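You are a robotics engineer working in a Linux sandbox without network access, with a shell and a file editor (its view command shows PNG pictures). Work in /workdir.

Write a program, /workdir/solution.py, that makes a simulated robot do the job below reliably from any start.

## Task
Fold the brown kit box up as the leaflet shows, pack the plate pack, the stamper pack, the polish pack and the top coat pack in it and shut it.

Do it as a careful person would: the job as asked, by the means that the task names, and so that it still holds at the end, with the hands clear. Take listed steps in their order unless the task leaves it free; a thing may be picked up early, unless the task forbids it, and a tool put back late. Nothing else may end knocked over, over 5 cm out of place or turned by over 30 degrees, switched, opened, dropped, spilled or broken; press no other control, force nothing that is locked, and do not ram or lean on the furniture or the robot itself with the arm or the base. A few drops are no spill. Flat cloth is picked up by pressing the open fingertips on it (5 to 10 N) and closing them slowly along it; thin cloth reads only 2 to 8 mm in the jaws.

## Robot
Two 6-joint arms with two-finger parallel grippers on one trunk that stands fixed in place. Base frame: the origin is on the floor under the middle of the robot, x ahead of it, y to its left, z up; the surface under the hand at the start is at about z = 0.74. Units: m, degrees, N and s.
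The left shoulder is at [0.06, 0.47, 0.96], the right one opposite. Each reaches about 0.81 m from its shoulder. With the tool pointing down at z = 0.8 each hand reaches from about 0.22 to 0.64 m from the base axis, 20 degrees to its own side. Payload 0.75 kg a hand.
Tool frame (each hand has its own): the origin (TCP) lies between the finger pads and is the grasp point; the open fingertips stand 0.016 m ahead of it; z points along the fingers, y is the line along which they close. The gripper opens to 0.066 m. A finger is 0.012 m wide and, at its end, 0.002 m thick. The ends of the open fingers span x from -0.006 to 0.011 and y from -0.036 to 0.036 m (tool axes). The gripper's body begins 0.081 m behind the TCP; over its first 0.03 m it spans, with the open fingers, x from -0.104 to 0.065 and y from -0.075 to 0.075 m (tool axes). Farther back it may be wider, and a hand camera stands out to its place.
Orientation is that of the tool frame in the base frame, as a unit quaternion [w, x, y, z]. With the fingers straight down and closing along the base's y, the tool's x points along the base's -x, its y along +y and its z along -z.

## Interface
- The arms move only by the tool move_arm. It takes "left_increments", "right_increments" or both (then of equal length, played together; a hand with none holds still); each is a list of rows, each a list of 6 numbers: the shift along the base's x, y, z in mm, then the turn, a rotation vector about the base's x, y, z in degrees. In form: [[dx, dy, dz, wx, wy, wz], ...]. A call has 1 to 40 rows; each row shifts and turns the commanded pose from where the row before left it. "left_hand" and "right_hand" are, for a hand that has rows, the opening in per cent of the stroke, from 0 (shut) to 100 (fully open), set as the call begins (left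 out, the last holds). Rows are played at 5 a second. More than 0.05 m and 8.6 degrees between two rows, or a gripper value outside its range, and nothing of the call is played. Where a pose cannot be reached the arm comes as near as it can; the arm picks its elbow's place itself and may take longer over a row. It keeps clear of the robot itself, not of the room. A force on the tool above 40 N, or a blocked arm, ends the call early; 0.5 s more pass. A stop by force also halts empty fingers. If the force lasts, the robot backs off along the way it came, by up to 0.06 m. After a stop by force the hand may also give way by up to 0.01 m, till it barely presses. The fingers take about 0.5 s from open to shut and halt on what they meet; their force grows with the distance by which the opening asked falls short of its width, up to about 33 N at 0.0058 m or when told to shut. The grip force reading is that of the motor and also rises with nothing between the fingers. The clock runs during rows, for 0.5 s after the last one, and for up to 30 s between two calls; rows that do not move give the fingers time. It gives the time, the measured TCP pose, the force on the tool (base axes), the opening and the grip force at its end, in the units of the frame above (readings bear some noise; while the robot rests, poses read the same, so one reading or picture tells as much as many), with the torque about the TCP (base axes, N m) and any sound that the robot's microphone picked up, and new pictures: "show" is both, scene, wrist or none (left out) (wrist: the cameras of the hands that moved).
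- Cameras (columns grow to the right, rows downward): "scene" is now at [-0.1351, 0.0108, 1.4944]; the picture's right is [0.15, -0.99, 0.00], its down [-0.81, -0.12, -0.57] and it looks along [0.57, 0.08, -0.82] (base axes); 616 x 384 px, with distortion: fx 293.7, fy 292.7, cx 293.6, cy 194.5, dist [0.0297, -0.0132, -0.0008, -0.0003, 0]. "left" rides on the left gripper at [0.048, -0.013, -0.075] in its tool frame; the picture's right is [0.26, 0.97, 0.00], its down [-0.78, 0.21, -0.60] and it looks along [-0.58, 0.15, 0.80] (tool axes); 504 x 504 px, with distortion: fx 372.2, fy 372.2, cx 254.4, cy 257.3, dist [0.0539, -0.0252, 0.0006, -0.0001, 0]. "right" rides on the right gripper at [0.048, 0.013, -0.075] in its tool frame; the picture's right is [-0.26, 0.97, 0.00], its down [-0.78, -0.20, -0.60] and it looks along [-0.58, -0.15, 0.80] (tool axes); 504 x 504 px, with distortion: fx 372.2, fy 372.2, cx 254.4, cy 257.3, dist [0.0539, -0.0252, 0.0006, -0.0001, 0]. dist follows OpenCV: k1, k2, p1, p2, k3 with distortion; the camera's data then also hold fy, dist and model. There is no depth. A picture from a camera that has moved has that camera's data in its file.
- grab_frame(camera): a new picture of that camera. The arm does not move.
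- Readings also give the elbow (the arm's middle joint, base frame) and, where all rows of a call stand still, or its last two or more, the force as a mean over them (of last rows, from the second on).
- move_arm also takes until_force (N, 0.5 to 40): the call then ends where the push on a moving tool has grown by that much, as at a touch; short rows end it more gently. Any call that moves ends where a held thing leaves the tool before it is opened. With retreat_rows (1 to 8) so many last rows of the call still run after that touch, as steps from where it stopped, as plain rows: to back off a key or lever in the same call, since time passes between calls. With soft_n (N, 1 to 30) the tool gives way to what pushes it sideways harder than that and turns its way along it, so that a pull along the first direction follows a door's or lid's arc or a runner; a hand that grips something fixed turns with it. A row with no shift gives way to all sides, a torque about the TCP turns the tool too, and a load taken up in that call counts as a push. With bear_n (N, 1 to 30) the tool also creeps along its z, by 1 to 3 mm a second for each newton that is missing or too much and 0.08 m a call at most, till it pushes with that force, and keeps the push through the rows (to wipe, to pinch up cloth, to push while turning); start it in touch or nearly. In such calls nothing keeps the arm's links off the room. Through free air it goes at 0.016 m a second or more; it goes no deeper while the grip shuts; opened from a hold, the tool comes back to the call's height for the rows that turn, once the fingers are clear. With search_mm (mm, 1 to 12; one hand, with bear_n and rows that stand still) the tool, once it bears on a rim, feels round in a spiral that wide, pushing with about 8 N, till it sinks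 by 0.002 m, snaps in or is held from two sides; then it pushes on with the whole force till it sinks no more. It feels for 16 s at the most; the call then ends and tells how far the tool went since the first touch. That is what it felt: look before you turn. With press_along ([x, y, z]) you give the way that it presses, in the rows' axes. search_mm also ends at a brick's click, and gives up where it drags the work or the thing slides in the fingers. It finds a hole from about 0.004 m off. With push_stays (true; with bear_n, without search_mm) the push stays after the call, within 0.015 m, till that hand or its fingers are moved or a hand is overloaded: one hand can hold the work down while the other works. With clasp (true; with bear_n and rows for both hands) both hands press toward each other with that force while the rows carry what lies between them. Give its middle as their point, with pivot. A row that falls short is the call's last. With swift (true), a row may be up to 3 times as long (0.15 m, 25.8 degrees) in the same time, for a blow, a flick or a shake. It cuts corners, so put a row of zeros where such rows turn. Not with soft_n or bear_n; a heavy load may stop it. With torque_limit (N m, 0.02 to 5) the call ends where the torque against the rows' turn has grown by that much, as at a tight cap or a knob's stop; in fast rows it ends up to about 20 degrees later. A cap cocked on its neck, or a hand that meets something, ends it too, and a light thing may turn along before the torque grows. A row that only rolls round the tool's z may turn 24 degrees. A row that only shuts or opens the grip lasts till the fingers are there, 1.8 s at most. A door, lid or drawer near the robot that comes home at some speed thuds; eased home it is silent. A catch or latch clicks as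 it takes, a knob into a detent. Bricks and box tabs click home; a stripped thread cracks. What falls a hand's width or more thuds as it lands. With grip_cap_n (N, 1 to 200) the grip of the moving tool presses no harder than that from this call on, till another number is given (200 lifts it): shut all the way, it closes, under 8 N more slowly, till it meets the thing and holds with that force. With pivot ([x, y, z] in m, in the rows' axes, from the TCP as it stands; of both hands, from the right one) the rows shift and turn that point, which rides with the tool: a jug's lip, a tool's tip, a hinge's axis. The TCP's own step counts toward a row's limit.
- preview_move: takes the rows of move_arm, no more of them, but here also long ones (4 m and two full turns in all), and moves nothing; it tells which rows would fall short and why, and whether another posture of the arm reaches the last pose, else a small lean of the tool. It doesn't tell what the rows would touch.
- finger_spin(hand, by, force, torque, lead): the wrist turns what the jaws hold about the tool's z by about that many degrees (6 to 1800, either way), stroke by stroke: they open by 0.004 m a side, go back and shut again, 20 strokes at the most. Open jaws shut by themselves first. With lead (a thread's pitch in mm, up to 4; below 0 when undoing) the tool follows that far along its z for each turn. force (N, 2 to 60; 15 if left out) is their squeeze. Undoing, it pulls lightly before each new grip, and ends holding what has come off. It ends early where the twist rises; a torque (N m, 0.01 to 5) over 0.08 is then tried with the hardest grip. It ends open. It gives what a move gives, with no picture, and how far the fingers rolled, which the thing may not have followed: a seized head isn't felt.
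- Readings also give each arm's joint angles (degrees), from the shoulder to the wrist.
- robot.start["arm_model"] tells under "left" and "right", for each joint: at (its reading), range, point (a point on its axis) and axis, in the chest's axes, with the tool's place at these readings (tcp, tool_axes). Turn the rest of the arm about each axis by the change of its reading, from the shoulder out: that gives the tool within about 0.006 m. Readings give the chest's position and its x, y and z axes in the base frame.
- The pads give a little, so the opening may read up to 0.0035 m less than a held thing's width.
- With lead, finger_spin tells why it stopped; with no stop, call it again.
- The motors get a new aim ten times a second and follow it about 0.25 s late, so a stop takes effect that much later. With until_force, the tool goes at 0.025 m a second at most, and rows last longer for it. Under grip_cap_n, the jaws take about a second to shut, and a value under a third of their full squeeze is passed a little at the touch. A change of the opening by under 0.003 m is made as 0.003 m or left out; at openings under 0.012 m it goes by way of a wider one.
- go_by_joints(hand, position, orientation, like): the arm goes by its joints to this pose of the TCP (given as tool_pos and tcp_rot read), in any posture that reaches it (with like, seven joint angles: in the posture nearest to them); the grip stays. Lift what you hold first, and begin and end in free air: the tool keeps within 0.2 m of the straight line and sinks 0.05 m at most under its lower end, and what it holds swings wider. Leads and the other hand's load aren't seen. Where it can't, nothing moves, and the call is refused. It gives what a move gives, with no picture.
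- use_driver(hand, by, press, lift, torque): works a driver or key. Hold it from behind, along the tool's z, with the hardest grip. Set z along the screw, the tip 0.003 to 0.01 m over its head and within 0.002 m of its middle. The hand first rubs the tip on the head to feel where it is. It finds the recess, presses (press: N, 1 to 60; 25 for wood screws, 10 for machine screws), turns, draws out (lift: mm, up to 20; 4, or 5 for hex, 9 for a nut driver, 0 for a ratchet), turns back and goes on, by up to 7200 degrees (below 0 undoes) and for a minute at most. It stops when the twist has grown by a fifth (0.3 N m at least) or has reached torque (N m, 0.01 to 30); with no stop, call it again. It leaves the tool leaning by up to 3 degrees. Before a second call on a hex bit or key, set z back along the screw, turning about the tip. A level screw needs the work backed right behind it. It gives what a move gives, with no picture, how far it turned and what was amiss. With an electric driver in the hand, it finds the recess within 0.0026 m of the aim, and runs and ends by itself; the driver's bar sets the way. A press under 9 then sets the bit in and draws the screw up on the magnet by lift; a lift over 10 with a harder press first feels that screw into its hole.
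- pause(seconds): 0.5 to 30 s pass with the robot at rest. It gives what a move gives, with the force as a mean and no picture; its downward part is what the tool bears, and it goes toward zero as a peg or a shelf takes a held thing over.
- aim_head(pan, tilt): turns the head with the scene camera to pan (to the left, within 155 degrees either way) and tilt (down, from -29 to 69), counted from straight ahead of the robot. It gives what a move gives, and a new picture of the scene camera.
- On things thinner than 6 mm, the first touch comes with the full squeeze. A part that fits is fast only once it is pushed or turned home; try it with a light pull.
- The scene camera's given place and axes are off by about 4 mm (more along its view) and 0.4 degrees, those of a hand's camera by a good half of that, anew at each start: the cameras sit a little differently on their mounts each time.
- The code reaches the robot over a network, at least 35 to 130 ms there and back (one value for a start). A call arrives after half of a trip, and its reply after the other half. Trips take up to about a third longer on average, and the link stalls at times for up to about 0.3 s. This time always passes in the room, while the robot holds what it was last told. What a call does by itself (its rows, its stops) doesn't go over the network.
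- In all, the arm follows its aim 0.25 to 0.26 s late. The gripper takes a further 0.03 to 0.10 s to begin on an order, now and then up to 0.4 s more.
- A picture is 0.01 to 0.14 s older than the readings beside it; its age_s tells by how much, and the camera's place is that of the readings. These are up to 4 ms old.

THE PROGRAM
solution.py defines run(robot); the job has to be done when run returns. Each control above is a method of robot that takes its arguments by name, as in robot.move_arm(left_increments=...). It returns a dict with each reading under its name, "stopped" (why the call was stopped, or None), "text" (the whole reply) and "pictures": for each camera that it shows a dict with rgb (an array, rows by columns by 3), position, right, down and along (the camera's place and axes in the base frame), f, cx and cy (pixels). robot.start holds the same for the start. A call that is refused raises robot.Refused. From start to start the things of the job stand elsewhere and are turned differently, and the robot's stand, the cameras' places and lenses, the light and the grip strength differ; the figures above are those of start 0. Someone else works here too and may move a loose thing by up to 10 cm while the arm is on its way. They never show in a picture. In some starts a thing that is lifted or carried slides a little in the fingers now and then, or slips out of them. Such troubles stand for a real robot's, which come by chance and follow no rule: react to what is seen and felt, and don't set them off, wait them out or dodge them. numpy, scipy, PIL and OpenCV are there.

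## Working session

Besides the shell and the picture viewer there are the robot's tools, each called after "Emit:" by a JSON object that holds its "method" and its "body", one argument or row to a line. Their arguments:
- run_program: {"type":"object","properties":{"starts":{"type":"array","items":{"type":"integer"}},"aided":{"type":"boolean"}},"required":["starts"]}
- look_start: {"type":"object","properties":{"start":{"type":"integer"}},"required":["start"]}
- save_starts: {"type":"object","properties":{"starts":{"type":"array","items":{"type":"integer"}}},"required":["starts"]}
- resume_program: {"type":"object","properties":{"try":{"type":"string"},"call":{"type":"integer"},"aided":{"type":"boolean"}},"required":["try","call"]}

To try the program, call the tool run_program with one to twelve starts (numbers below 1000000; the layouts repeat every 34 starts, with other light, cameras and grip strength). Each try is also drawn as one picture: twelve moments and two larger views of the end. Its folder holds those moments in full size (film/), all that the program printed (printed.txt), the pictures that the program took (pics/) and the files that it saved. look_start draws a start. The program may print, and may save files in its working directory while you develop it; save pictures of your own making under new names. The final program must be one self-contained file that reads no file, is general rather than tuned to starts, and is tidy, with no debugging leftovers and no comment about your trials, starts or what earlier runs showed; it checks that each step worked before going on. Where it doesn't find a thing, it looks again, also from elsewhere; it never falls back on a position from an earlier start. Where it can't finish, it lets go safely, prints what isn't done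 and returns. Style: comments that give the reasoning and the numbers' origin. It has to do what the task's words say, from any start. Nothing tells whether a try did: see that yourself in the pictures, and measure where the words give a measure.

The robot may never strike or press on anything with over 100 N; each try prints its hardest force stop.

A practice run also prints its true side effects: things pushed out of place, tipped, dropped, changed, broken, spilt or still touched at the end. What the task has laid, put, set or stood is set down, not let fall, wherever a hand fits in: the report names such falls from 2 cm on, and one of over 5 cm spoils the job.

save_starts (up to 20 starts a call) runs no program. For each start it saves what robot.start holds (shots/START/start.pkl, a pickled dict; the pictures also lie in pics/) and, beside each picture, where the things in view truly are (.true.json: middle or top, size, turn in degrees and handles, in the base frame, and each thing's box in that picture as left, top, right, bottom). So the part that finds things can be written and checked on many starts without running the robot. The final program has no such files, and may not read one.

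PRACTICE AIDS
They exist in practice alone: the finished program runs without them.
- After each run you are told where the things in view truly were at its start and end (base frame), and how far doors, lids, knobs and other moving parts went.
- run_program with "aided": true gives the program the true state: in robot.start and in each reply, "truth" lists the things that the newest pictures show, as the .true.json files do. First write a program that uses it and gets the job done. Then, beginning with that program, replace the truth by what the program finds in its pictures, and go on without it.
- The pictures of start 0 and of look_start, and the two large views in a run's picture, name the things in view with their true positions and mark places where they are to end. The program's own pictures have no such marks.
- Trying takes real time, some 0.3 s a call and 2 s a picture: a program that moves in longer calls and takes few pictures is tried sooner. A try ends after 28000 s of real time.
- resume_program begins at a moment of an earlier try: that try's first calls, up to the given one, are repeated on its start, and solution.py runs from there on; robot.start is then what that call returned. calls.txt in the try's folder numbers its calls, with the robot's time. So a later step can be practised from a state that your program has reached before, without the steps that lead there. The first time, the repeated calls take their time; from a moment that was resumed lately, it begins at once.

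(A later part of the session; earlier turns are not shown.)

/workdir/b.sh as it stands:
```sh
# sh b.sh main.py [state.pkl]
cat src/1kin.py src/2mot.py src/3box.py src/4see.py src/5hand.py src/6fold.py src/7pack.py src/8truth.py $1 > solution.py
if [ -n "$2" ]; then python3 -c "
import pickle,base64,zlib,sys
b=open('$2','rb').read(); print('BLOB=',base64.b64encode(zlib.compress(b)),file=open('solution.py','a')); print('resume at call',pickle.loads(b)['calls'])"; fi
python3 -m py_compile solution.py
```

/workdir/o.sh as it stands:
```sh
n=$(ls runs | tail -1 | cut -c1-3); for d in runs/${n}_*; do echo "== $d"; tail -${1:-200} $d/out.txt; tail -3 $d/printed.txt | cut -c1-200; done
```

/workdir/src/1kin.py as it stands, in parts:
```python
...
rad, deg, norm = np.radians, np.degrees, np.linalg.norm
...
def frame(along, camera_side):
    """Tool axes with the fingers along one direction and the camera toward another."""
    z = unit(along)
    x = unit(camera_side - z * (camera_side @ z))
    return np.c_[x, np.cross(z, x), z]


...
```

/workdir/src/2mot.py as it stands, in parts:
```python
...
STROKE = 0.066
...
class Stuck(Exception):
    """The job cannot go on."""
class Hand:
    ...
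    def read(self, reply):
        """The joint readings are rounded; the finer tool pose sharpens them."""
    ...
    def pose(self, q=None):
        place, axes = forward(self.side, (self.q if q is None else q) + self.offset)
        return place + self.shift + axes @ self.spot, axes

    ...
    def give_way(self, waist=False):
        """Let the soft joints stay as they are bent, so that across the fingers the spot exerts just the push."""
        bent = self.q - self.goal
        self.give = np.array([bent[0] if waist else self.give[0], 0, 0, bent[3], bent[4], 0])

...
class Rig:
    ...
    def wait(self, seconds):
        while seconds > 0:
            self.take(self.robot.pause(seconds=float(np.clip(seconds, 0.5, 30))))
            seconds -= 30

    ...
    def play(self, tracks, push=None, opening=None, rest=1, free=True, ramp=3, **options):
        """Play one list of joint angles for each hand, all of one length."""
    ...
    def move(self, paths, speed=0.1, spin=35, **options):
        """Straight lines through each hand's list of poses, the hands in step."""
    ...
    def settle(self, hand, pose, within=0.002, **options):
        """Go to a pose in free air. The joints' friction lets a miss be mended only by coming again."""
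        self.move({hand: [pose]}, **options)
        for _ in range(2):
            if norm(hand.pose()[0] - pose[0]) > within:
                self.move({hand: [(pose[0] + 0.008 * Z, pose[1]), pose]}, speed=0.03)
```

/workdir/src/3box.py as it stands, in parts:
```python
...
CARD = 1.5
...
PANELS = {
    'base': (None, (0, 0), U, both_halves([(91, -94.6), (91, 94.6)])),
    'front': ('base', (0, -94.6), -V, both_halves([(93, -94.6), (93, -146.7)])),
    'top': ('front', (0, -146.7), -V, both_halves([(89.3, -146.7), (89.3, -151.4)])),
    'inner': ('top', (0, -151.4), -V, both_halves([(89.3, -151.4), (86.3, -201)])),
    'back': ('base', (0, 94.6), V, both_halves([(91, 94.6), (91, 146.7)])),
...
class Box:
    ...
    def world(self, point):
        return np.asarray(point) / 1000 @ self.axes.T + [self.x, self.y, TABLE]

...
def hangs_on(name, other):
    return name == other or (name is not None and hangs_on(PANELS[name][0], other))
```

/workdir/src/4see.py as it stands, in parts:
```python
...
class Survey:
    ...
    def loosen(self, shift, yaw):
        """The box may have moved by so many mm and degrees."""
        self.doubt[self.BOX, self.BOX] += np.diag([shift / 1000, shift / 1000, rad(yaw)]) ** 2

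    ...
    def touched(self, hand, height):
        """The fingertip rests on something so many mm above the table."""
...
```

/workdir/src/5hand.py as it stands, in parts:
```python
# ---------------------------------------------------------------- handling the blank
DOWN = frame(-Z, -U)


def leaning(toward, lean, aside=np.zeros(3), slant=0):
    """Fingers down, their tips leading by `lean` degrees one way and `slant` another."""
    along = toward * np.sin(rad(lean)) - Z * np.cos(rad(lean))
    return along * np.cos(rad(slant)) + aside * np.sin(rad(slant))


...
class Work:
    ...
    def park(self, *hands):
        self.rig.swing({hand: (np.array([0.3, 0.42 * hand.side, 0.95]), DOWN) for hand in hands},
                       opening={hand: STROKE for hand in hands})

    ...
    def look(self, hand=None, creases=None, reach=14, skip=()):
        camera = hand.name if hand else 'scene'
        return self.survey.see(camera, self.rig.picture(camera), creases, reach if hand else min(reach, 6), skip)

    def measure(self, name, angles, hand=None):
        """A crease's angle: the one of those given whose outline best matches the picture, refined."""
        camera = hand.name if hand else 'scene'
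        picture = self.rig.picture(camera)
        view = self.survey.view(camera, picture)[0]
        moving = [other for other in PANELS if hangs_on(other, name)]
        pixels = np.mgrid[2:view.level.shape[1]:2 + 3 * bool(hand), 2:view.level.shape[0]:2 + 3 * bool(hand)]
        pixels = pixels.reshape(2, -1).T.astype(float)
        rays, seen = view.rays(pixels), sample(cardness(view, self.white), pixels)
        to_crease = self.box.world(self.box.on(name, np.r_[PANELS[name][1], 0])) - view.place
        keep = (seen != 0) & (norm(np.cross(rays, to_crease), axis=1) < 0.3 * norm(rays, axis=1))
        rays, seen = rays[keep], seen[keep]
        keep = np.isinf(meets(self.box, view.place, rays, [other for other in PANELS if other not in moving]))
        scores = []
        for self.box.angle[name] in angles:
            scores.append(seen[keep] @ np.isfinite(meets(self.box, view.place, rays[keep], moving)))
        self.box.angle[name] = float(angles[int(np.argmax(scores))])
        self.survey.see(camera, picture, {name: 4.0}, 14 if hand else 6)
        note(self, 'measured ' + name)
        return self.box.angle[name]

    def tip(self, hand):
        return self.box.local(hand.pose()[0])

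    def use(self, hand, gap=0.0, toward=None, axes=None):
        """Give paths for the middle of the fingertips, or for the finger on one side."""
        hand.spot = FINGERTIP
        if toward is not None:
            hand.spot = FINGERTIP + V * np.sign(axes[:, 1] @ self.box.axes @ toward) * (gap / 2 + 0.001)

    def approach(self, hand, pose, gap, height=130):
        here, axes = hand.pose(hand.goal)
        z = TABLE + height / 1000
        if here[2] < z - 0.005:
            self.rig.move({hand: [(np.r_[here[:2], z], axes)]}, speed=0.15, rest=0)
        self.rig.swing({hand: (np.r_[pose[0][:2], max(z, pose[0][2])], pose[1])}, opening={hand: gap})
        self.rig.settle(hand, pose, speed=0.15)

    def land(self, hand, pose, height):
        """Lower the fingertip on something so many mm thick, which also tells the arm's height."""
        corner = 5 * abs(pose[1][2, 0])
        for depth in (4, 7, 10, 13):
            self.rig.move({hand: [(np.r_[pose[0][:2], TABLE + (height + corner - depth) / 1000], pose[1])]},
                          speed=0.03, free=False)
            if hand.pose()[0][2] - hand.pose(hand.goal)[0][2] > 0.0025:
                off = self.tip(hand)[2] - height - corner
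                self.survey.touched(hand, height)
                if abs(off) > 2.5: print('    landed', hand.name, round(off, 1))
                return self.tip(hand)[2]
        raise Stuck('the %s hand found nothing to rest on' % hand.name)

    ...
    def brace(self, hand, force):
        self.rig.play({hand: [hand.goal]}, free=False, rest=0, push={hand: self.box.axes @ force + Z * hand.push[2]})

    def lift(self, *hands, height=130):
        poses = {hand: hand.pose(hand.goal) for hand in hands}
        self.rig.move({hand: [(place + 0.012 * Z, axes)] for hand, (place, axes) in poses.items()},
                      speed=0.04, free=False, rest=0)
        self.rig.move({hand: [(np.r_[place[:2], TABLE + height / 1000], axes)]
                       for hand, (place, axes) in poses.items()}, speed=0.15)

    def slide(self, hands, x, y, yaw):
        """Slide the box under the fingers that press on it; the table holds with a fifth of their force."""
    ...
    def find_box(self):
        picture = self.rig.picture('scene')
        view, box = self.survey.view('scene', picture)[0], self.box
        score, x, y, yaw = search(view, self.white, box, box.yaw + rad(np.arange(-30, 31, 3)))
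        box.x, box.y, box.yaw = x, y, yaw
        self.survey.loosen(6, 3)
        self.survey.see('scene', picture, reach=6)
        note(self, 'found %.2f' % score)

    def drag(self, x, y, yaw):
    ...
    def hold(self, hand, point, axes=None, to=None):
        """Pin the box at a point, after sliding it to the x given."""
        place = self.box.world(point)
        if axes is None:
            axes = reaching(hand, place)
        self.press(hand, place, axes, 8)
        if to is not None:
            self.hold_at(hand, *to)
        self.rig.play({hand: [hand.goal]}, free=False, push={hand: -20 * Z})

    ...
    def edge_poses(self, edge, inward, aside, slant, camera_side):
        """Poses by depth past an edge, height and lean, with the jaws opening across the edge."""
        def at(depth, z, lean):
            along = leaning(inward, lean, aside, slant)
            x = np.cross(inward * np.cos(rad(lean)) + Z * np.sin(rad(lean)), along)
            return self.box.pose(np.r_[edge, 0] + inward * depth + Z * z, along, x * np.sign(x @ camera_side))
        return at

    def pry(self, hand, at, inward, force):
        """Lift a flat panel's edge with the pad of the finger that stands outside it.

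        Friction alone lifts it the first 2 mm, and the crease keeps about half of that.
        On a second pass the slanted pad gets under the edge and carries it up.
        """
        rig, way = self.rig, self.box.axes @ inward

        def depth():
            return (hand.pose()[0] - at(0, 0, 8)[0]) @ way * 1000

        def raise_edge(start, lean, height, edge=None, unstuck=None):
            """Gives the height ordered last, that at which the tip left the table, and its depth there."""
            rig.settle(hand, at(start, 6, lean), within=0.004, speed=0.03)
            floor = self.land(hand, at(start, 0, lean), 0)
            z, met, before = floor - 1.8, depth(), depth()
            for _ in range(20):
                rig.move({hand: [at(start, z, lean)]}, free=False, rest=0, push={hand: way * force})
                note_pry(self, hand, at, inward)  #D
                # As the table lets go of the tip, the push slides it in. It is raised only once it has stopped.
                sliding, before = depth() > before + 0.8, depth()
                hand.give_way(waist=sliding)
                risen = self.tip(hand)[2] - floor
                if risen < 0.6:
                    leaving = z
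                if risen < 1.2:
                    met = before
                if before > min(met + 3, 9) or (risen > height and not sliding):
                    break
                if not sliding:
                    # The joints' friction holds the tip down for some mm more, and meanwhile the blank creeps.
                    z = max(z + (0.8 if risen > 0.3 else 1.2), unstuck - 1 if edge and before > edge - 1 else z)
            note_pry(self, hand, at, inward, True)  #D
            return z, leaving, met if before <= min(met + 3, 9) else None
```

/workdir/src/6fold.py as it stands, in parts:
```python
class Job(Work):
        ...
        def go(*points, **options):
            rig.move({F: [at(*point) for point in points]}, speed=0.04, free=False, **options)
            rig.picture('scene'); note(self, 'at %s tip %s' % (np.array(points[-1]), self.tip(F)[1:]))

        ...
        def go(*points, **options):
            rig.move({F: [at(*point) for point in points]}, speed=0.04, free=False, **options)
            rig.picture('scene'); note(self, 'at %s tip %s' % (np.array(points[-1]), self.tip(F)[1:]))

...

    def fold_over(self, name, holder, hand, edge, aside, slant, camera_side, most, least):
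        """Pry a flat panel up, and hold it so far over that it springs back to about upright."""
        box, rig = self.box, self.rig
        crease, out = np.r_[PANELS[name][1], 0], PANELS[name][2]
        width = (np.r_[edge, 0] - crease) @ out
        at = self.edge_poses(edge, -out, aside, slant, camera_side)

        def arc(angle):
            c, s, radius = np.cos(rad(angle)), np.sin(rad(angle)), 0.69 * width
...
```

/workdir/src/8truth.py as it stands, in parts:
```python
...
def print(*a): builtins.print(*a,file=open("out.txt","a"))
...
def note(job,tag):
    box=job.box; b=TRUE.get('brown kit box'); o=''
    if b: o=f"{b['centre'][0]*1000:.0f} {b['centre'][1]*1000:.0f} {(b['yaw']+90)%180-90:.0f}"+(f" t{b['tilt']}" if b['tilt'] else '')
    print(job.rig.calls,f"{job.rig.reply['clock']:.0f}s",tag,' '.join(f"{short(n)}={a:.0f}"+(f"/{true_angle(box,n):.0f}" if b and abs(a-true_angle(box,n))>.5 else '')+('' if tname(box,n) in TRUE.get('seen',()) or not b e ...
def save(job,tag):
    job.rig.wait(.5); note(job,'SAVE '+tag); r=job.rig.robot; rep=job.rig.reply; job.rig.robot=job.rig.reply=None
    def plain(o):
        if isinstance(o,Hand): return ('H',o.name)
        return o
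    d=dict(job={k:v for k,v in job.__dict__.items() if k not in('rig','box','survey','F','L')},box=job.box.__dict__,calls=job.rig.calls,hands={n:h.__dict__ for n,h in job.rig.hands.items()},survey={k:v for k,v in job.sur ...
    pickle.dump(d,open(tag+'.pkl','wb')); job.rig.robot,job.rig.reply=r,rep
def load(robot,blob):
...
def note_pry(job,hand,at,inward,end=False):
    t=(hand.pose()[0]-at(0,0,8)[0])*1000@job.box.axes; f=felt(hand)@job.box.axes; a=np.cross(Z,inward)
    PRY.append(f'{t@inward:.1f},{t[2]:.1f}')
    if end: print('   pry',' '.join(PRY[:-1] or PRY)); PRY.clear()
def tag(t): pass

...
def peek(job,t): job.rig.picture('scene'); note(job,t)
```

```bash
cd /workdir; python3 - <<'E'
p='src/5hand.py'; s=open(p).read()
s=s[:s.index("    def pry(self")]+'''    def pry(self, hand, at, inward, force):
        """Lift a flat panel's edge with the pad of the finger that stands outside it.

        Friction alone lifts it the first 2 mm, and the crease keeps about half of that.
        On a second pass the slanted pad gets under the edge and carries it up.
        """
        rig, way = self.rig, self.box.axes @ inward

        def depth():
            return (hand.pose()[0] - at(0, 0, 8)[0]) @ way * 1000

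        def raise_edge(start, lean, height, edge=np.inf, unstuck=0):
            """Gives the heights ordered last and as the tip left the table, its depth then, and whether the edge still stops it."""
            rig.settle(hand, at(start, 6, lean), within=0.004, speed=0.03)
            floor = self.land(hand, at(start, 0, lean), 0)
            z = leaving = floor - 1.8
            met = now = depth()
            for _ in range(20):
                rig.move({hand: [at(start, z, lean)]}, free=False, rest=0, push={hand: way * force})
                note_pry(self, hand, at, inward)  #D
                # As the table lets go of the tip, the push slides it in. It is raised only once it has stopped.
                sliding, now = depth() > now + 0.8, depth()
                hand.give_way(waist=sliding)
                risen = self.tip(hand)[2] - floor
                leaving, met = z if risen < 0.6 else leaving, now if risen < 1.2 else met
                stopped = now < min(met + 3, 8)
                if not stopped or (risen > height and not sliding):
                    break
                if not sliding:
                    # The joints' friction holds the tip down for some mm more; meanwhile the blank creeps.
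                    z = max(z + (0.8 if risen > 0.3 else 1.2), unstuck - 1 if now > edge - 1 else z)
            note_pry(self, hand, at, inward, True)  #D
            return z, leaving, met, stopped

        start = -5
        for _ in range(3):
            z, leaving, met, stopped = raise_edge(start, 6, 1.9)
            if stopped:
                break
            start = max(met, -1) - 4 if met < 7 else start - 4
        else:
            return False
        # Sinking while it lets go, the pad would wipe the edge flat again.
        rig.move({hand: [at(start, z + 1.5, 6)]}, speed=0.003, free=False, push={hand: -0.5 * way})
        start = met - 5
        z, _, met, stopped = raise_edge(start, 11, 0.3, met, leaving)
        if stopped:
            # Friction creeps, so this lift is made in one go.
            rig.move({hand: [at(start + up * up / 104, z + up, lean) for up, lean in ((6, 17), (13, 19), (19, 20))]},
                     speed=0.03, free=False, push={hand: hand.push})
            note_pry(self, hand, at, inward, True)  #D
        return stopped and depth() < met + 16

'''
s=s.replace("push={hand: -20 * Z}","push={hand: -HOLD * Z}").replace("DOWN = frame(-Z, -U)\n","DOWN = frame(-Z, -U)\nHOLD = 26       # N on the blank, which the table then holds with a fifth of that\n")
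s=s.replace("        note(self, 'measured ' + name)\n","        note(self, 'measured ' + name)  #D\n").replace("        note(self, 'found %.2f' % score)\n","        note(self, 'found %.2f' % score)  #D\n")
s=s.replace('''                off = self.tip(hand)[2] - height - corner
                self.survey.touched(hand, height)
                if abs(off) > 2.5: print('    landed', hand.name, round(off, 1))
''','''                if abs(off := self.tip(hand)[2] - height - corner) > 2.5: print('    landed', hand.name, round(off, 1))  #D
                self.survey.touched(hand, height)
''')
open(p,'w').write(s)

p='src/6fold.py'; s=open(p).read()
s=s[:s.index("    def fold_over(self")]+'''    def prying(self, hand, holder, at, out):
        """Try to pry an edge up, a little differently each time; yields whenever it seems to have come."""
        self.use(hand, STROKE, out, at(0, 0, 8)[1])
        for force in (2.3, 2.3, 2.8, 1.9, 2.5, 3.2, 2.1, 2.8, 2.3, 1.7):
            self.approach(hand, at(-8, 50, 8), STROKE, height=100)
            self.survey.loosen(3, 1.5)
            self.look(hand, reach=20)
            self.brace(holder, 2 * out)
            if self.pry(hand, at, -out, force):
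                yield
            self.brace(holder, 0 * out)
        raise Stuck('an edge of the blank would not come up')

    def fold_over(self, name, holder, hand, edge, aside, slant, camera_side, most, least):
        """Pry a flat panel up, and hold it so far over that it springs back to about upright."""
        box, rig = self.box, self.rig
        crease, out = np.r_[PANELS[name][1], 0], PANELS[name][2]
        width = (np.r_[edge, 0] - crease) @ out
        at = self.edge_poses(edge, -out, aside, slant, camera_side)

        def arc(angle):
            c, s, radius = np.cos(rad(angle)), np.sin(rad(angle)), 0.69 * width
            return at(width - radius * c - 2 * s, radius * s - 2 * c, np.interp(angle, [25, 155], [22, 35]))

        tag(name); self.moving = [n for n in PANELS if hangs_on(n, name)]  #D
        for _ in self.prying(hand, holder, at, out):
            save(self, name.replace(' ', '') + 'pried')  #D
            rig.move({hand: [arc(angle) for angle in np.linspace(25, most, 8)]}, speed=0.08, free=False)
            rig.wait(9)
            peek(self, 'held')  #D
            rig.move({hand: [arc(angle) for angle in np.linspace(most, 60, 6)]}, speed=0.1, free=False)
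            self.brace(holder, 0 * U)
            self.lift(hand)
            self.survey.loosen(4, 2)
            self.look(hand, reach=28, skip=[other for other in PANELS if hangs_on(other, name)])
            if self.measure(name, np.arange(0, 120, 5), hand) > least:
                break
            box.angle[name] = 0
        self.moving = []  #D

    def back_wall(self):
        """Stand the back wall up against the ears, then lay the lid down again, where the table backs it."""
        F, L, box, rig = self.F, self.L, self.box, self.rig
        at = self.edge_poses((0, 373), -V, U, 0, -U)

        def arc(angle, radius=250):
            return at(278.4 - radius * np.cos(rad(angle)), radius * np.sin(rad(angle)), np.interp(angle, [8, 90], [45, 25]))

        tag('back'); self.moving = [n for n in PANELS if hangs_on(n, 'back')]  #D
        for _ in self.prying(L, F, at, V):
            self.brace(F, 0 * V)
            peek(self, 'pried')  #D
            rig.move({L: [at(6, 26, 35), at(14, 38, 42), arc(12)]}, speed=0.05, free=False)
            peek(self, 'under')  #D
            rig.move({L: [arc(angle) for angle in (20, 30, 45)]}, speed=0.12, free=False)
            if self.measure('back', np.arange(0, 70, 5)) > 25:
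                break
            box.angle['back'] = 0
        rig.move({L: [arc(angle) for angle in (60, 75, 90, 100)]}, speed=0.12, free=False)
        peek(self, 'up')  #D
        rig.move({L: [arc(angle) for angle in (85, 70, 55, 40, 25)] + [arc(25, 310)]}, speed=0.15, free=False)
        peek(self, 'down')  #D
        self.use(L)
        axes = box.pose(Z, leaning(-V, 20), -V)[1]
        way = [(box.world((0, 94.6 + 210 * np.cos(rad(angle)), 210 * np.sin(rad(angle)))), axes) for angle in (65, 50, 35, 20, 12, 5)]
        self.approach(L, way[0], STROKE, height=290)
        peek(self, 'above')  #D
        rig.move({L: way[1:]}, speed=0.1, free=False)
        self.land(L, (box.world((0, 304.6, 0)), axes), CARD)
        rig.play({L: [L.goal] * 3}, free=False, push={L: -8 * Z})
        box.angle['back'] = 0
        peek(self, 'flat')  #D
        self.slide((F, L), max(0.43, self.edge + 0.16), 0.18 * F.side, 0)
        rig.play({L: [L.goal]}, free=False, push={L: -HOLD * Z})
        self.lift(F)
        peek(self, 'tray free')  #D

    def wings_and_flap(self):
        F, L, box = self.F, self.L, self.box
        self.fold_over('near wing', L, F, (-130, 215), V, 15, -V, 165, 60)
        tag('swap')  #D
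        self.lift(L)
        self.park(L)
        peek(self, 'free')  #D
        self.hold(F, (-15, 180, 0), box.pose(Z, leaning(V, 15), V)[1], (max(0.37, self.edge + 0.08), 0.13))
        self.fold_over('far wing', F, L, (130, 270), -V, 25, V, 165, 60)
        self.fold_over('flap', F, L, (0, 373), U, 0, -U, 165, 55)
        self.lift(F)
'''
open(p,'w').write(s)
E
cat > src/9b.py <<'E'
def run(robot):
    job=load(robot,BLOB); rig=job.rig; F,L=job.F,job.L; box=job.box
    job.back_wall(); save(job,'backwall'); job.wings_and_flap(); job.park(F,L); job.find_box(); save(job,'wings')
E
sh b.sh src/9b.py runs/055_start16/backears.pkl
```

```text
resume at call 416
```

Emit:
{"method": "resume_program", "body": {
  "try": "055_start16",
  "call": 416,
  "aided": true
}}

```text
start 16: the program ran to its end; ended at 971 s after 281 calls; force stops 0; side effects: none; picture: runs/057_start16/film.png
truly, at the start (base frame, m): brown kit box middle [0.387, 0.099, 0.741], turned 175.0 degrees; plate pack middle [0.609, -0.363, 0.749], turned -63.0 degrees; brown kit box inside top [0.387, 0.098, 0.742], turned 175.0 degrees; stamper pack middle [0.349, -0.435, 0.753], turned 3.0 degrees; polish pack middle [0.396, 0.381, 0.753], turned 74.0 degrees; top coat pack middle [0.642, 0.427, 0.753], turned -33.0 degrees; brown kit box lid middle [0.366, -0.138, 0.741], turned to 0.0 degrees (shut 90.0, open 0.0); brown kit box left lid wing middle [0.474, -0.151, 0.741], turned to 0.0 degrees (shut 90.0, open 0.0); brown kit box lid flap middle [0.356, -0.25, 0.741], turned to 0.0 degrees (shut 90.0, open 0.0); brown kit box right lid wing middle [0.258, -0.132, 0.741], turned to 0.0 degrees (shut 90.0, open 0.0); brown kit box back wall middle [0.376, -0.021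, 0.741], turned to -0.0 degrees (shut 90.0, open 0.0); brown kit box front wall middle [0.398, 0.219, 0.741], turned to -0.0 degrees (shut 90.0, open 0.0); brown kit box wall top middle [0.4, 0.248, 0.741], turned to -0.0 degrees (shut 90.0, open 0.0); brown kit box left back ear middle [0.493, -0.031, 0.741], turned to 0.0 degrees (shut 90.0, open 0.0); brown kit box right front ear middle [0.282, 0.23, 0.741], turned to -0.0 degrees (shut 90.0, open 0.0); brown kit box inner wall middle [0.403, 0.275, 0.741], turned to -0.0 degrees (shut 90.0, open 0.0)
truly, at the end (base frame, m): brown kit box middle [0.362, 0.136, 0.742], turned 177.0 degrees; plate pack middle [0.609, -0.363, 0.749], turned -63.0 degrees; brown kit box inside top [0.362, 0.135, 0.743], turned 177.0 degrees; stamper pack middle [0.349, -0.435, 0.753], turned 3.0 degrees; polish pack middle [0.396, 0.381, 0.753], turned 74.0 degrees; top coat pack middle [0.642, 0.427, 0.753], turned -33.0 degrees; brown kit box wall top middle [0.366, 0.229, 0.793], turned to 87.1 degrees (shut 90.0, open 0.0); brown kit box lid flap middle [0.347, -0.189, 0.763], turned to 97.4 degrees (shut 90.0, open 0.0); brown kit box inner wall middle [0.366, 0.226, 0.768], turned to 92.1 degrees (shut 90.0, open 0.0); brown kit box right side middle [0.27, 0.141, 0.768], turned to 89.1 degrees (shut 90.0, open 0.0); brown kit box right lid wing middle [0.264, -0.101, 0.762], turned to 91.0 degrees (shut 90.0, open 0.0); brown kit box lid middle [0.351, -0.101, 0.741], turned to 1.7 degrees (shut 90.0, open 0.0); brown kit box left lid wing middle [0.437, -0.109, 0.762], turned to 93.0 degrees (shut 90.0, open 0.0); brown kit box left side middle [0.453, 0.132, 0.768], turned to 89.1 degrees (shut 90.0, open 0.0); brown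 kit box right back ear middle [0.293, 0.043, 0.769], turned to 81.5 degrees (shut 90.0, open 0.0)
truly, parts that move: brown kit box lid turns from 90 (shut) to 0 (open) degrees: 0 at the start, -0.4 to 29.3 on the way, 1.7 at the end; brown kit box left lid wing turns from 90 (shut) to 0 (open) degrees: 0 at the start, 0 to 156.7 on the way, 93 at the end; brown kit box lid flap turns from 90 (shut) to 0 (open) degrees: 0 at the start, 0 to 163.1 on the way, 97.4 at the end; brown kit box right lid wing turns from 90 (shut) to 0 (open) degrees: 0 at the start, 0 to 153.4 on the way, 91 at the end; brown kit box back wall turns from 90 (shut) to 0 (open) degrees: -0 at the start, -2.2 to 17.9 on the way, -2.2 at the end; brown kit box front wall turns from 90 (shut) to 0 (open) degrees: -0 at the start, -0 to 90.6 on the way, 89.5 at the end; brown kit box wall top turns from 90 (shut) to 0 (open) degrees: -0 at the start, -0 to 99.1 on the way, 87.1 at the end; brown kit box left back ear turns from 90 (shut) to 0 (open) degrees: 0 at the start, 0 to 81.5 on the way, 81.5 at the end
```

```bash
cd /workdir; sh o.sh | cut -c1-220
```

```text
== runs/057_start16
    landed right -3.0
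   pry 0.4,-0.6 0.6,-0.3 0.6,-0.2 0.9,0.1 0.9,0.2 0.9,0.3 0.9,0.4 0.8,1.0
   pry -0.2,-1.0 0.0,-0.9 0.1,-0.8 0.2,-0.7
   pry 0.5,17.9
443 623s pried front=92/90 top=90/87 inner=90/92 lid=0/5 fs=92/89 ffe=88/90? fbe=80/81 ns=89 nfe=90? nbe=80/82? | 397 11 1 / 391 16 2
445 626s under back=0/8 lid=0/8
447 628s measured back front=92/90 back=43/18 lid=0/29 flap=0/3 | 403 15 1 / 391 16 2 t2
449 632s up front=92/89 back=43/-1 lid=0/19 | 403 15 1 / 391 16 2 t1
451 636s down 
456 645s above  | 403 15 1 / 391 16 2
461 652s flat back=0 lid=0
464 658s found 0.85 back=0/-2 lid=0/2 | 433 164 1 / 418 165 1
467 661s found 0.86 top=92/87 inner=92 ffe=87/90? | 430 179 -0 / 416 180 0
471 664s tray free 
472 666s SAVE backwall 
   pry 18.1,4.4
   pry 13.6,1.0
   pry -2.4,-0.5 -2.2,-0.5 -2.2,-0.7 -2.3,-0.5 -2.4,-0.5 -2.5,-0.2 -2.2,1.0 -2.2,1.1 -2.2,1.4
   pry -2.1,-0.2 -2.0,-0.3 -2.0,0.6
   pry 3.2,21.2
505 705s SAVE nearwingpried nw=0/30 | 429 180 -0 / 416 180 0
508 717s held nw=0/153
514 723s measured near wing nw=80/91 | 429 178 -0 / 416 180 0
518 730s free  | 429 178 -0 / 415 178 0
529 748s found 0.70 flap=0/1 ns=87/89 | 387 127 -2 / 373 127 -2
532 752s found 0.68  | 374 132 -2 / 360 133 -2
   pry -0.1,0.8 0.1,1.4 0.2,1.5 0.1,1.9 0.0,2.1 7.0,4.2
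   pry 0.1,0.9 0.1,1.1 0.1,1.1 0.1,1.3 0.2,1.3 0.2,1.5 0.1,2.3 0.2,2.5 -0.0,3.0
   pry -0.4,1.3 -0.1,1.6
   pry 13.7,18.4
566 788s SAVE farwingpried front=92/90? inner=94/92 fs=90/89 | 374 129 -2 / 360 135 -2
569 800s held 
575 806s measured far wing front=91/90? fw=-3/0 | 374 133 -2 / 360 136 -2
   pry -0.6,1.9 -0.3,2.6 6.5,4.0
   pry -0.6,1.9 5.7,3.2
   pry -0.5,1.9 1.4,3.2 9.3,3.6
   pry -0.6,1.6 -0.3,1.7 -0.3,2.0 -0.3,2.8 -0.3,2.9 -0.3,3.5
   pry -0.9,1.5 -0.6,1.9
   pry 3.5,20.3
622 859s SAVE farwingpried front=90/90? top=90/87? fs=87/89 fw=0/27 | 373 131 -2 / 361 136 -2
625 871s held fw=0/8
631 877s measured far wing front=89? fs=89 ffe=84/90? fw=5/8 | 373 133 -2 / 361 136 -2
   pry -1.3,1.5 1.0,1.8 1.1,2.0 1.2,2.2 1.4,2.6 1.4,2.8 1.3,3.5
   pry -0.7,1.3 2.1,1.9 2.2,2.3
   pry 7.7,18.1
653 901s SAVE farwingpried top=89/87? fw=0/32 | 373 134 -2 / 361 136 -2
656 913s held fw=0/157 | 373 134 -2 / 362 136 -3
662 919s measured far wing fw=90/93 | 374 138 -2 / 362 136 -3
   pry -0.9,0.0 -0.8,-0.2 -0.8,-0.2 -0.7,-0.2 -0.8,0.3 -0.8,1.0 -0.8,1.5
   pry -1.5,-0.1 -1.0,-0.1
   pry 2.1,17.4
683 944s SAVE flappried flap=0/24 | 371 137 -3 / 362 136 -3
686 956s held flap=0/163
692 962s measured flap flap=86/97 | 375 138 -3 / 362 136 -3
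696 970s found 0.91 front=91/90? inner=95/92 flap=88/97 fs=91/89 fw=93 | 376 136 -3 / 362 136 -3
697 971s SAVE wings 
```

```bash
cd /workdir; cat > sh.py <<'E'
# python3 sh.py run cam i0 i1 [x0 y0 x1 y1] : sheet of pictures (indices among that camera's pictures)
import sys,glob,cv2,numpy as np,os
d=glob.glob('runs/'+sys.argv[1]+'*')[0]; fs=sorted(glob.glob(d+'/pics/*_'+sys.argv[2]+'.png')); print(len(fs),[os.path.basename(f)[:3] for f in fs][:60])
sel=[fs[int(i)] for i in sys.argv[3].split(',')] if ',' in sys.argv[3] else fs[slice(*[int(v) if v else None for v in sys.argv[3].split(':')])]
c=list(map(int,sys.argv[4:8])) or ([130,40,490,280] if sys.argv[2]=='scene' else [0,0,504,504]); ims=[]
for f in sel:
    im=cv2.imread(f)[c[1]:c[3],c[0]:c[2]]; im=cv2.resize(im,(400,int(400*im.shape[0]/im.shape[1])),interpolation=cv2.INTER_CUBIC); cv2.putText(im,os.path.basename(f)[:3],(3,14),0,.5,(0,255,255)); ims.append(im)
cols=min(3,len(ims)); ims+=[ims[0]*0]*(-len(ims)%cols); cv2.imwrite('v/a.png',np.vstack([np.hstack(ims[i:i+cols]) for i in range(0,len(ims),cols)]))
E
python3 sh.py 057 scene 0:6 180 20 560 280; sed -n 27,34p runs/057*/trace.txt | cut -c1-260
```

```text
19 ['498', '500', '502', '504', '506', '511', '516', '519', '522', '526', '564', '574', '585', '588', '626', '683', '714', '744', '754']
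446 628.3 l [404.3 114.9 791.8] g[-3.9 -3.4 -3.1] p[  0.   0. -20.] f[ 1.   0.5 -0.2] F[-3.3, 1.2, 23.2] gap65.5 0.0 r [ 405.  -261.1  915. ] g[-2.1  0.6  1.8] p[0. 0. 0.] f[-1.6 -0.3 -0.1] F[-1.1, -0.8, -7.3] gap66.0 0.1
448 631.7 l [404.8 115.  791.7] g[-3.9 -3.1 -3. ] p[  0.   0. -20.] f[ 0.7  0.6 -0.2] F[-2.0, 1.2, 22.4] gap65.8 0.1 r [404.1 -35.4 982.8] g[-0.5 -1.2  3.4] p[0. 0. 0.] f[-1.1 -1.7 -0.5] F[-10.1, -13.4, -4.8] gap66.0 0.0
450 636.0 l [404.8 114.6 791.7] g[-4.  -2.7 -3. ] p[  0.   0. -20.] f[ 0.6  0.7 -0.2] F[-1.8, -0.2, 22.3] gap65.8 0.1 r [ 409.5 -360.6  869.8] g[-2.4 -0.4  1.2] p[0. 0. 0.] f[-1.5  0.5  0.3] F[-0.2, 1.7, -5.0] gap66.0 0.0
452 637.6 l [404.8 114.5 791.8] g[-4.  -2.6 -3.1] p[  0.   0. -20.] f[ 0.6  0.7 -0.2] F[-1.6, 0.4, 22.7] gap65.8 0.2 r [ 410.7 -334.3 1028.9] g[-3.8 -1.   1.1] p[0. 0. 0.] f[-2.7  0.1  0.1] F[0.1, 0.2, -5.6] gap66.0 0.1
453 641.8 l [405.  114.3 791.8] g[-4.1 -2.3 -3.1] p[  0.   0. -20.] f[ 0.7  0.7 -0.2] F[-1.8, 0.9, 23.1] gap65.8 0.1 r [ 405.6 -169.6 1028.4] g[-0.5  0.8  1.6] p[0. 0. 0.] f[0.6 0.1 0. ] F[-9.2, -6.7, -4.3] gap66.0 0.0
454 643.4 l [404.9 114.2 791.8] g[-4.1 -2.2 -3.1] p[  0.   0. -20.] f[ 0.7  0.8 -0.2] F[-2.6, -0.3, 22.7] gap65.8 0.0 r [ 404.8 -171.1  929.2] g[0.3 2.3 1.1] p[0. 0. 0.] f[-0.2  0.4  0.1] F[1.7, 1.8, 3.2] gap66.0 0.0
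455 645.0 l [405.  114.1 791.7] g[-4.1 -2.1 -3. ] p[  0.   0. -20.] f[ 0.7  0.8 -0.2] F[-1.5, 0.5, 22.6] gap65.8 0.4 r [ 404.4 -169.7  930. ] g[0.6 0.8 0.3] p[0. 0. 0.] f[-0.2 -0.1 -0. ] F[2.0, 0.3, 4.8] gap66.0 0.1
457 648.5 l [405.  114.1 791.7] g[-4.1 -2.1 -3. ] p[  0.   0. -20.] f[ 0.7  0.8 -0.2] F[-1.4, -0.6, 22.9] gap65.8 0.0 r [ 406.3 -288.2  759.1] g[ 0.1 -1.  -0.8] p[0. 0. 0.] f[1.1 0.3 0.1] F[1.4, 1.4, 3.9] gap66.0 0.0
```

View /workdir/v/a.png

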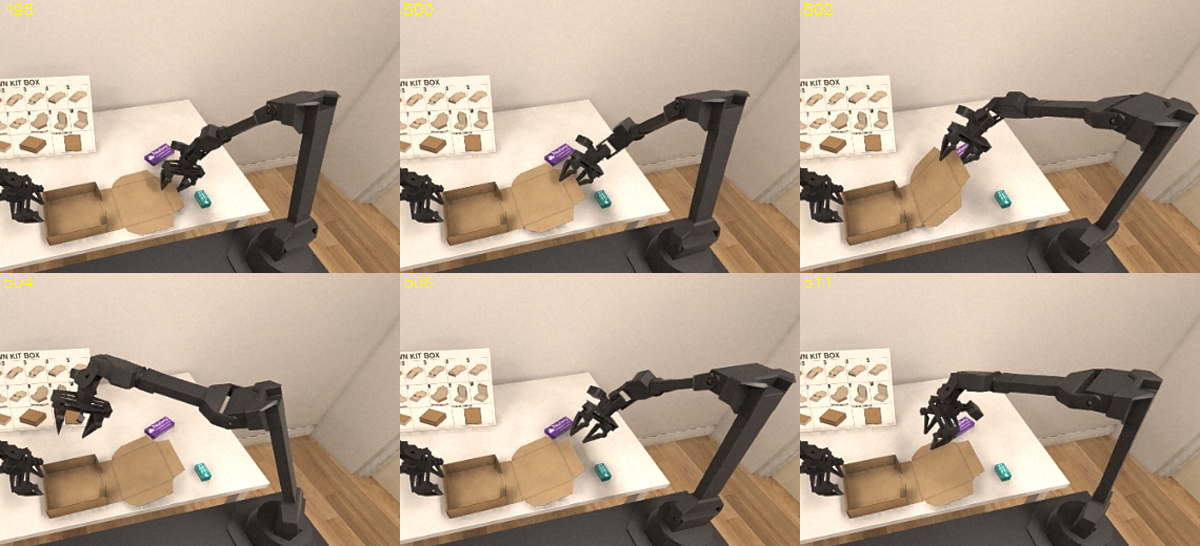

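```bash
cd /workdir; awk '$1>=576 && $1<=626' runs/057*/trace.txt | sed -e 's/ l .* r / /' -e 's/F\[.*//' | cut -c1-100
```

```text
576 807.7 [ 467.9 -142.   871.2] g[-0.8 -2.8 -1.1] p[0. 0. 0.] f[-0.7 -0.4 -0. ] 
577 809.1 [ 502. -142.  839.] g[1. 1. 1.] p[0. 0. 0.] f[2.  0.6 0.3] 
578 810.3 [ 501.3 -142.8  787.6] g[1.7 1.8 2.4] p[0. 0. 0.] f[0.4 0.3 0.1] 
579 811.9 [ 502.5 -142.4  790.5] g[ 0.5  1.4 -0.5] p[0. 0. 0.] f[-1.  -0.1 -0.1] 
581 813.1 [ 501.9 -142.4  788.9] g[1.1 1.6 1.2] p[0. 0. 0.] f[-0.4 -0.  -0. ] 
582 815.5 [ 496.2 -145.8  742.6] g[1.9 2.4 3.4] p[0. 0. 0.] f[-1.3  0.2 -0. ] 
583 817.1 [ 494.  -144.1  743.4] g[4.  0.7 2.6] p[0. 0. 0.] f[ 1.  -0.1  0. ] 
584 818.7 [ 495.6 -144.8  744.2] g[2.4 1.4 1.8] p[0. 0. 0.] f[0.7 0.6 0.3] 
585 819.9 [ 499.8 -142.6  741. ] g[-1.8 -0.8 -2.9] p[0. 0. 0.] f[-0.1  0.3  0.1] 
586 820.7 [ 494.  -133.7  741.9] g[ 4.  -9.7 -2.6] p[-2.3  0.1  0. ] f[-2.4 -0.6 -0.5] 
587 821.4 [ 493.8 -132.6  742.6] g[  4.3 -10.8  -3.3] p[-2.3  0.1  0. ] f[-2.2 -0.4 -0.3] 
588 822.2 [ 487.3 -124.1  744. ] g[ 10.8 -19.2  -3.9] p[-2.3  0.1  0. ] f[-0.9 -0.4 -0.3] 
589 823.2 [ 496.7 -139.6  748.1] g[ 1.  -3.7 -2.1] p[0. 0. 0.] f[-0.8 -0.9 -0.5] 
590 824.8 [ 493.5 -143.1  742.9] g[ 4.2 -0.2  3.1] p[0. 0. 0.] f[0.6 0.5 0.2] 
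591 826.4 [ 495.4 -142.   745.1] g[ 2.3 -1.3  0.9] p[0. 0. 0.] f[-0.3  0.3  0.1] 
592 827.5 [ 497.7 -140.   741.1] g[ 0.  -3.4 -3. ] p[0. 0. 0.] f[1.3 0.3 0.2] 
593 828.3 [ 494.  -134.2  741.9] g[ 3.7 -9.1 -2.5] p[-2.3  0.1  0. ] f[-0.8 -0.5 -0.3] 
594 829.2 [ 487.9 -127.1  743.2] g[  9.8 -16.2  -3.9] p[-2.3  0.1  0. ] f[-1.6  0.1 -0. ] 
595 830.4 [ 497.3 -137.7  747.6] g[ 0.4 -5.5 -1.6] p[0. 0. 0.] f[ 0.  -0.6 -0.3] 
596 832.0 [ 496.6 -140.3  748.1] g[ 1.1 -3.  -2.1] p[0. 0. 0.] f[-0.3  0.3  0.1] 
597 833.2 [ 497.3 -140.2  741.2] g[ 0.4 -3.1 -3.1] p[0. 0. 0.] f[1.2 0.9 0.5] 
598 834.0 [ 493.9 -134.9  741.9] g[ 3.8 -8.4 -2.4] p[-2.3  0.1  0. ] f[-0.7  0.  -0. ] 
599 834.7 [ 492.  -133.8  743.2] g[ 5.7 -9.5 -3.8] p[-2.3  0.1  0. ] f[-0.8  0.2  0.1] 
600 835.5 [ 484.4 -125.2  743.6] g[ 13.3 -18.   -4.1] p[-2.3  0.1  0. ] f[-1.1 -0.1 -0.1] 
601 836.3 [ 484.3 -125.1  743.7] g[ 13.4 -18.1  -4.2] p[-2.3  0.1  0. ] f[-1.1 -0.1 -0.1] 
602 837.7 [ 496.2 -136.9  841.6] g[ 1.5 -6.3 -1.6] p[0. 0. 0.] f[ 0.5 -0.4 -0.2] 
603 838.7 [ 501.  -143.4  839.5] g[ 0.1 -0.   0.5] p[0. 0. 0.] f[-0.9 -0.4 -0.2] 
604 839.9 [ 499.1 -144.8  788.9] g[2.  1.5 1.1] p[0. 0. 0.] f[1.5 0.7 0.4] 
605 841.5 [ 501.9 -143.8  789.9] g[-0.8  0.5  0.1] p[0. 0. 0.] f[-0.8  0.  -0. ] 
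607 842.7 [ 501.7 -143.8  789.7] g[-0.6  0.6  0.4] p[0. 0. 0.] f[-0.3  0.  -0. ] 
608 845.1 [ 497.8 -145.2  744.9] g[0.1 1.  1.1] p[0. 0. 0.] f[0.4 0.1 0.1] 
609 846.3 [ 498.4 -145.1  741.2] g[-0.5  0.9 -3.1] p[0. 0. 0.] f[1.4 0.5 0.3] 
610 847.1 [ 493.8 -138.4  741.6] g[ 4.1 -5.8 -2.2] p[-2.8  0.1  0. ] f[-1.8  0.4  0.1] 
611 847.9 [ 493.4 -138.2  741.7] g[ 4.5 -6.  -2.3] p[-2.8  0.1  0. ] f[-2.6  0.2 -0.1] 
612 848.7 [ 493.5 -138.2  742. ] g[ 4.4 -5.9 -1.7] p[-2.8  0.1  0. ] f[-2.9  0.  -0.2] 
613 849.5 [ 493.5 -138.1  742.8] g[ 4.4 -6.1 -1.8] p[-2.8  0.1  0. ] f[-2.7  0.1 -0.2] 
614 850.2 [ 493.5 -138.1  742.9] g[ 4.4 -6.1 -1. ] p[-2.8  0.1  0. ] f[-3.   0.1 -0.2] 
615 851.0 [ 493.5 -138.   743.5] g[ 4.5 -6.2 -0.9] p[-2.8  0.1  0. ] f[-2.9  0.1 -0.2] 
616 852.4 [ 493.5 -137.6  745.1] g[ 4.4 -6.6 -1. ] p[ 0.5 -0.  -0. ] f[ 0.3 -0.   0. ] 
617 853.4 [ 498.5 -141.7  747.4] g[-0.3 -2.4 -1.4] p[0. 0. 0.] f[-1.  -0.2 -0.1] 
618 854.6 [ 498.1 -142.6  741. ] g[ 0.2 -1.6 -2.9] p[0. 0. 0.] f[ 0.3 -0.2 -0.1] 
619 855.4 [ 494.  -139.4  741.5] g[ 4.2 -4.7 -2.2] p[-2.8  0.1  0. ] f[-1.  -0.2 -0.1] 
620 856.2 [ 493.7 -139.4  741.9] g[ 4.5 -4.7 -2.6] p[-2.8  0.1  0. ] f[-2.3  0.1  0.1] 
621 858.2 [ 489.7 -139.2  760.3] g[ 5.2 -4.8 -2. ] p[-2.8  0.1  0. ] f[-2.1 -0.2  0.3] 
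622 859.2 [ 489.4 -138.8  761.1] g[ 5.4 -5.2 -2.8] p[-2.8  0.1  0. ] f[-1.8 -0.2  0.2] 
623 861.9 [ 423.6 -141.5  749.4] g[-0.9  0.2  0.1] p[0. 0. 0.] f[-0.7 -0.3  0.1] 
624 871.4 [ 421.8 -141.3  747.8] g[0.9 0.1 1.7] p[0. 0. 0.] f[-0.7 -0.3  0.1] 
626 873.5 [ 466.7 -140.5  764.1] g[ 0.2 -2.4  0.3] p[0. 0. 0.] f[ 1.6  0.  -0.4] 
```

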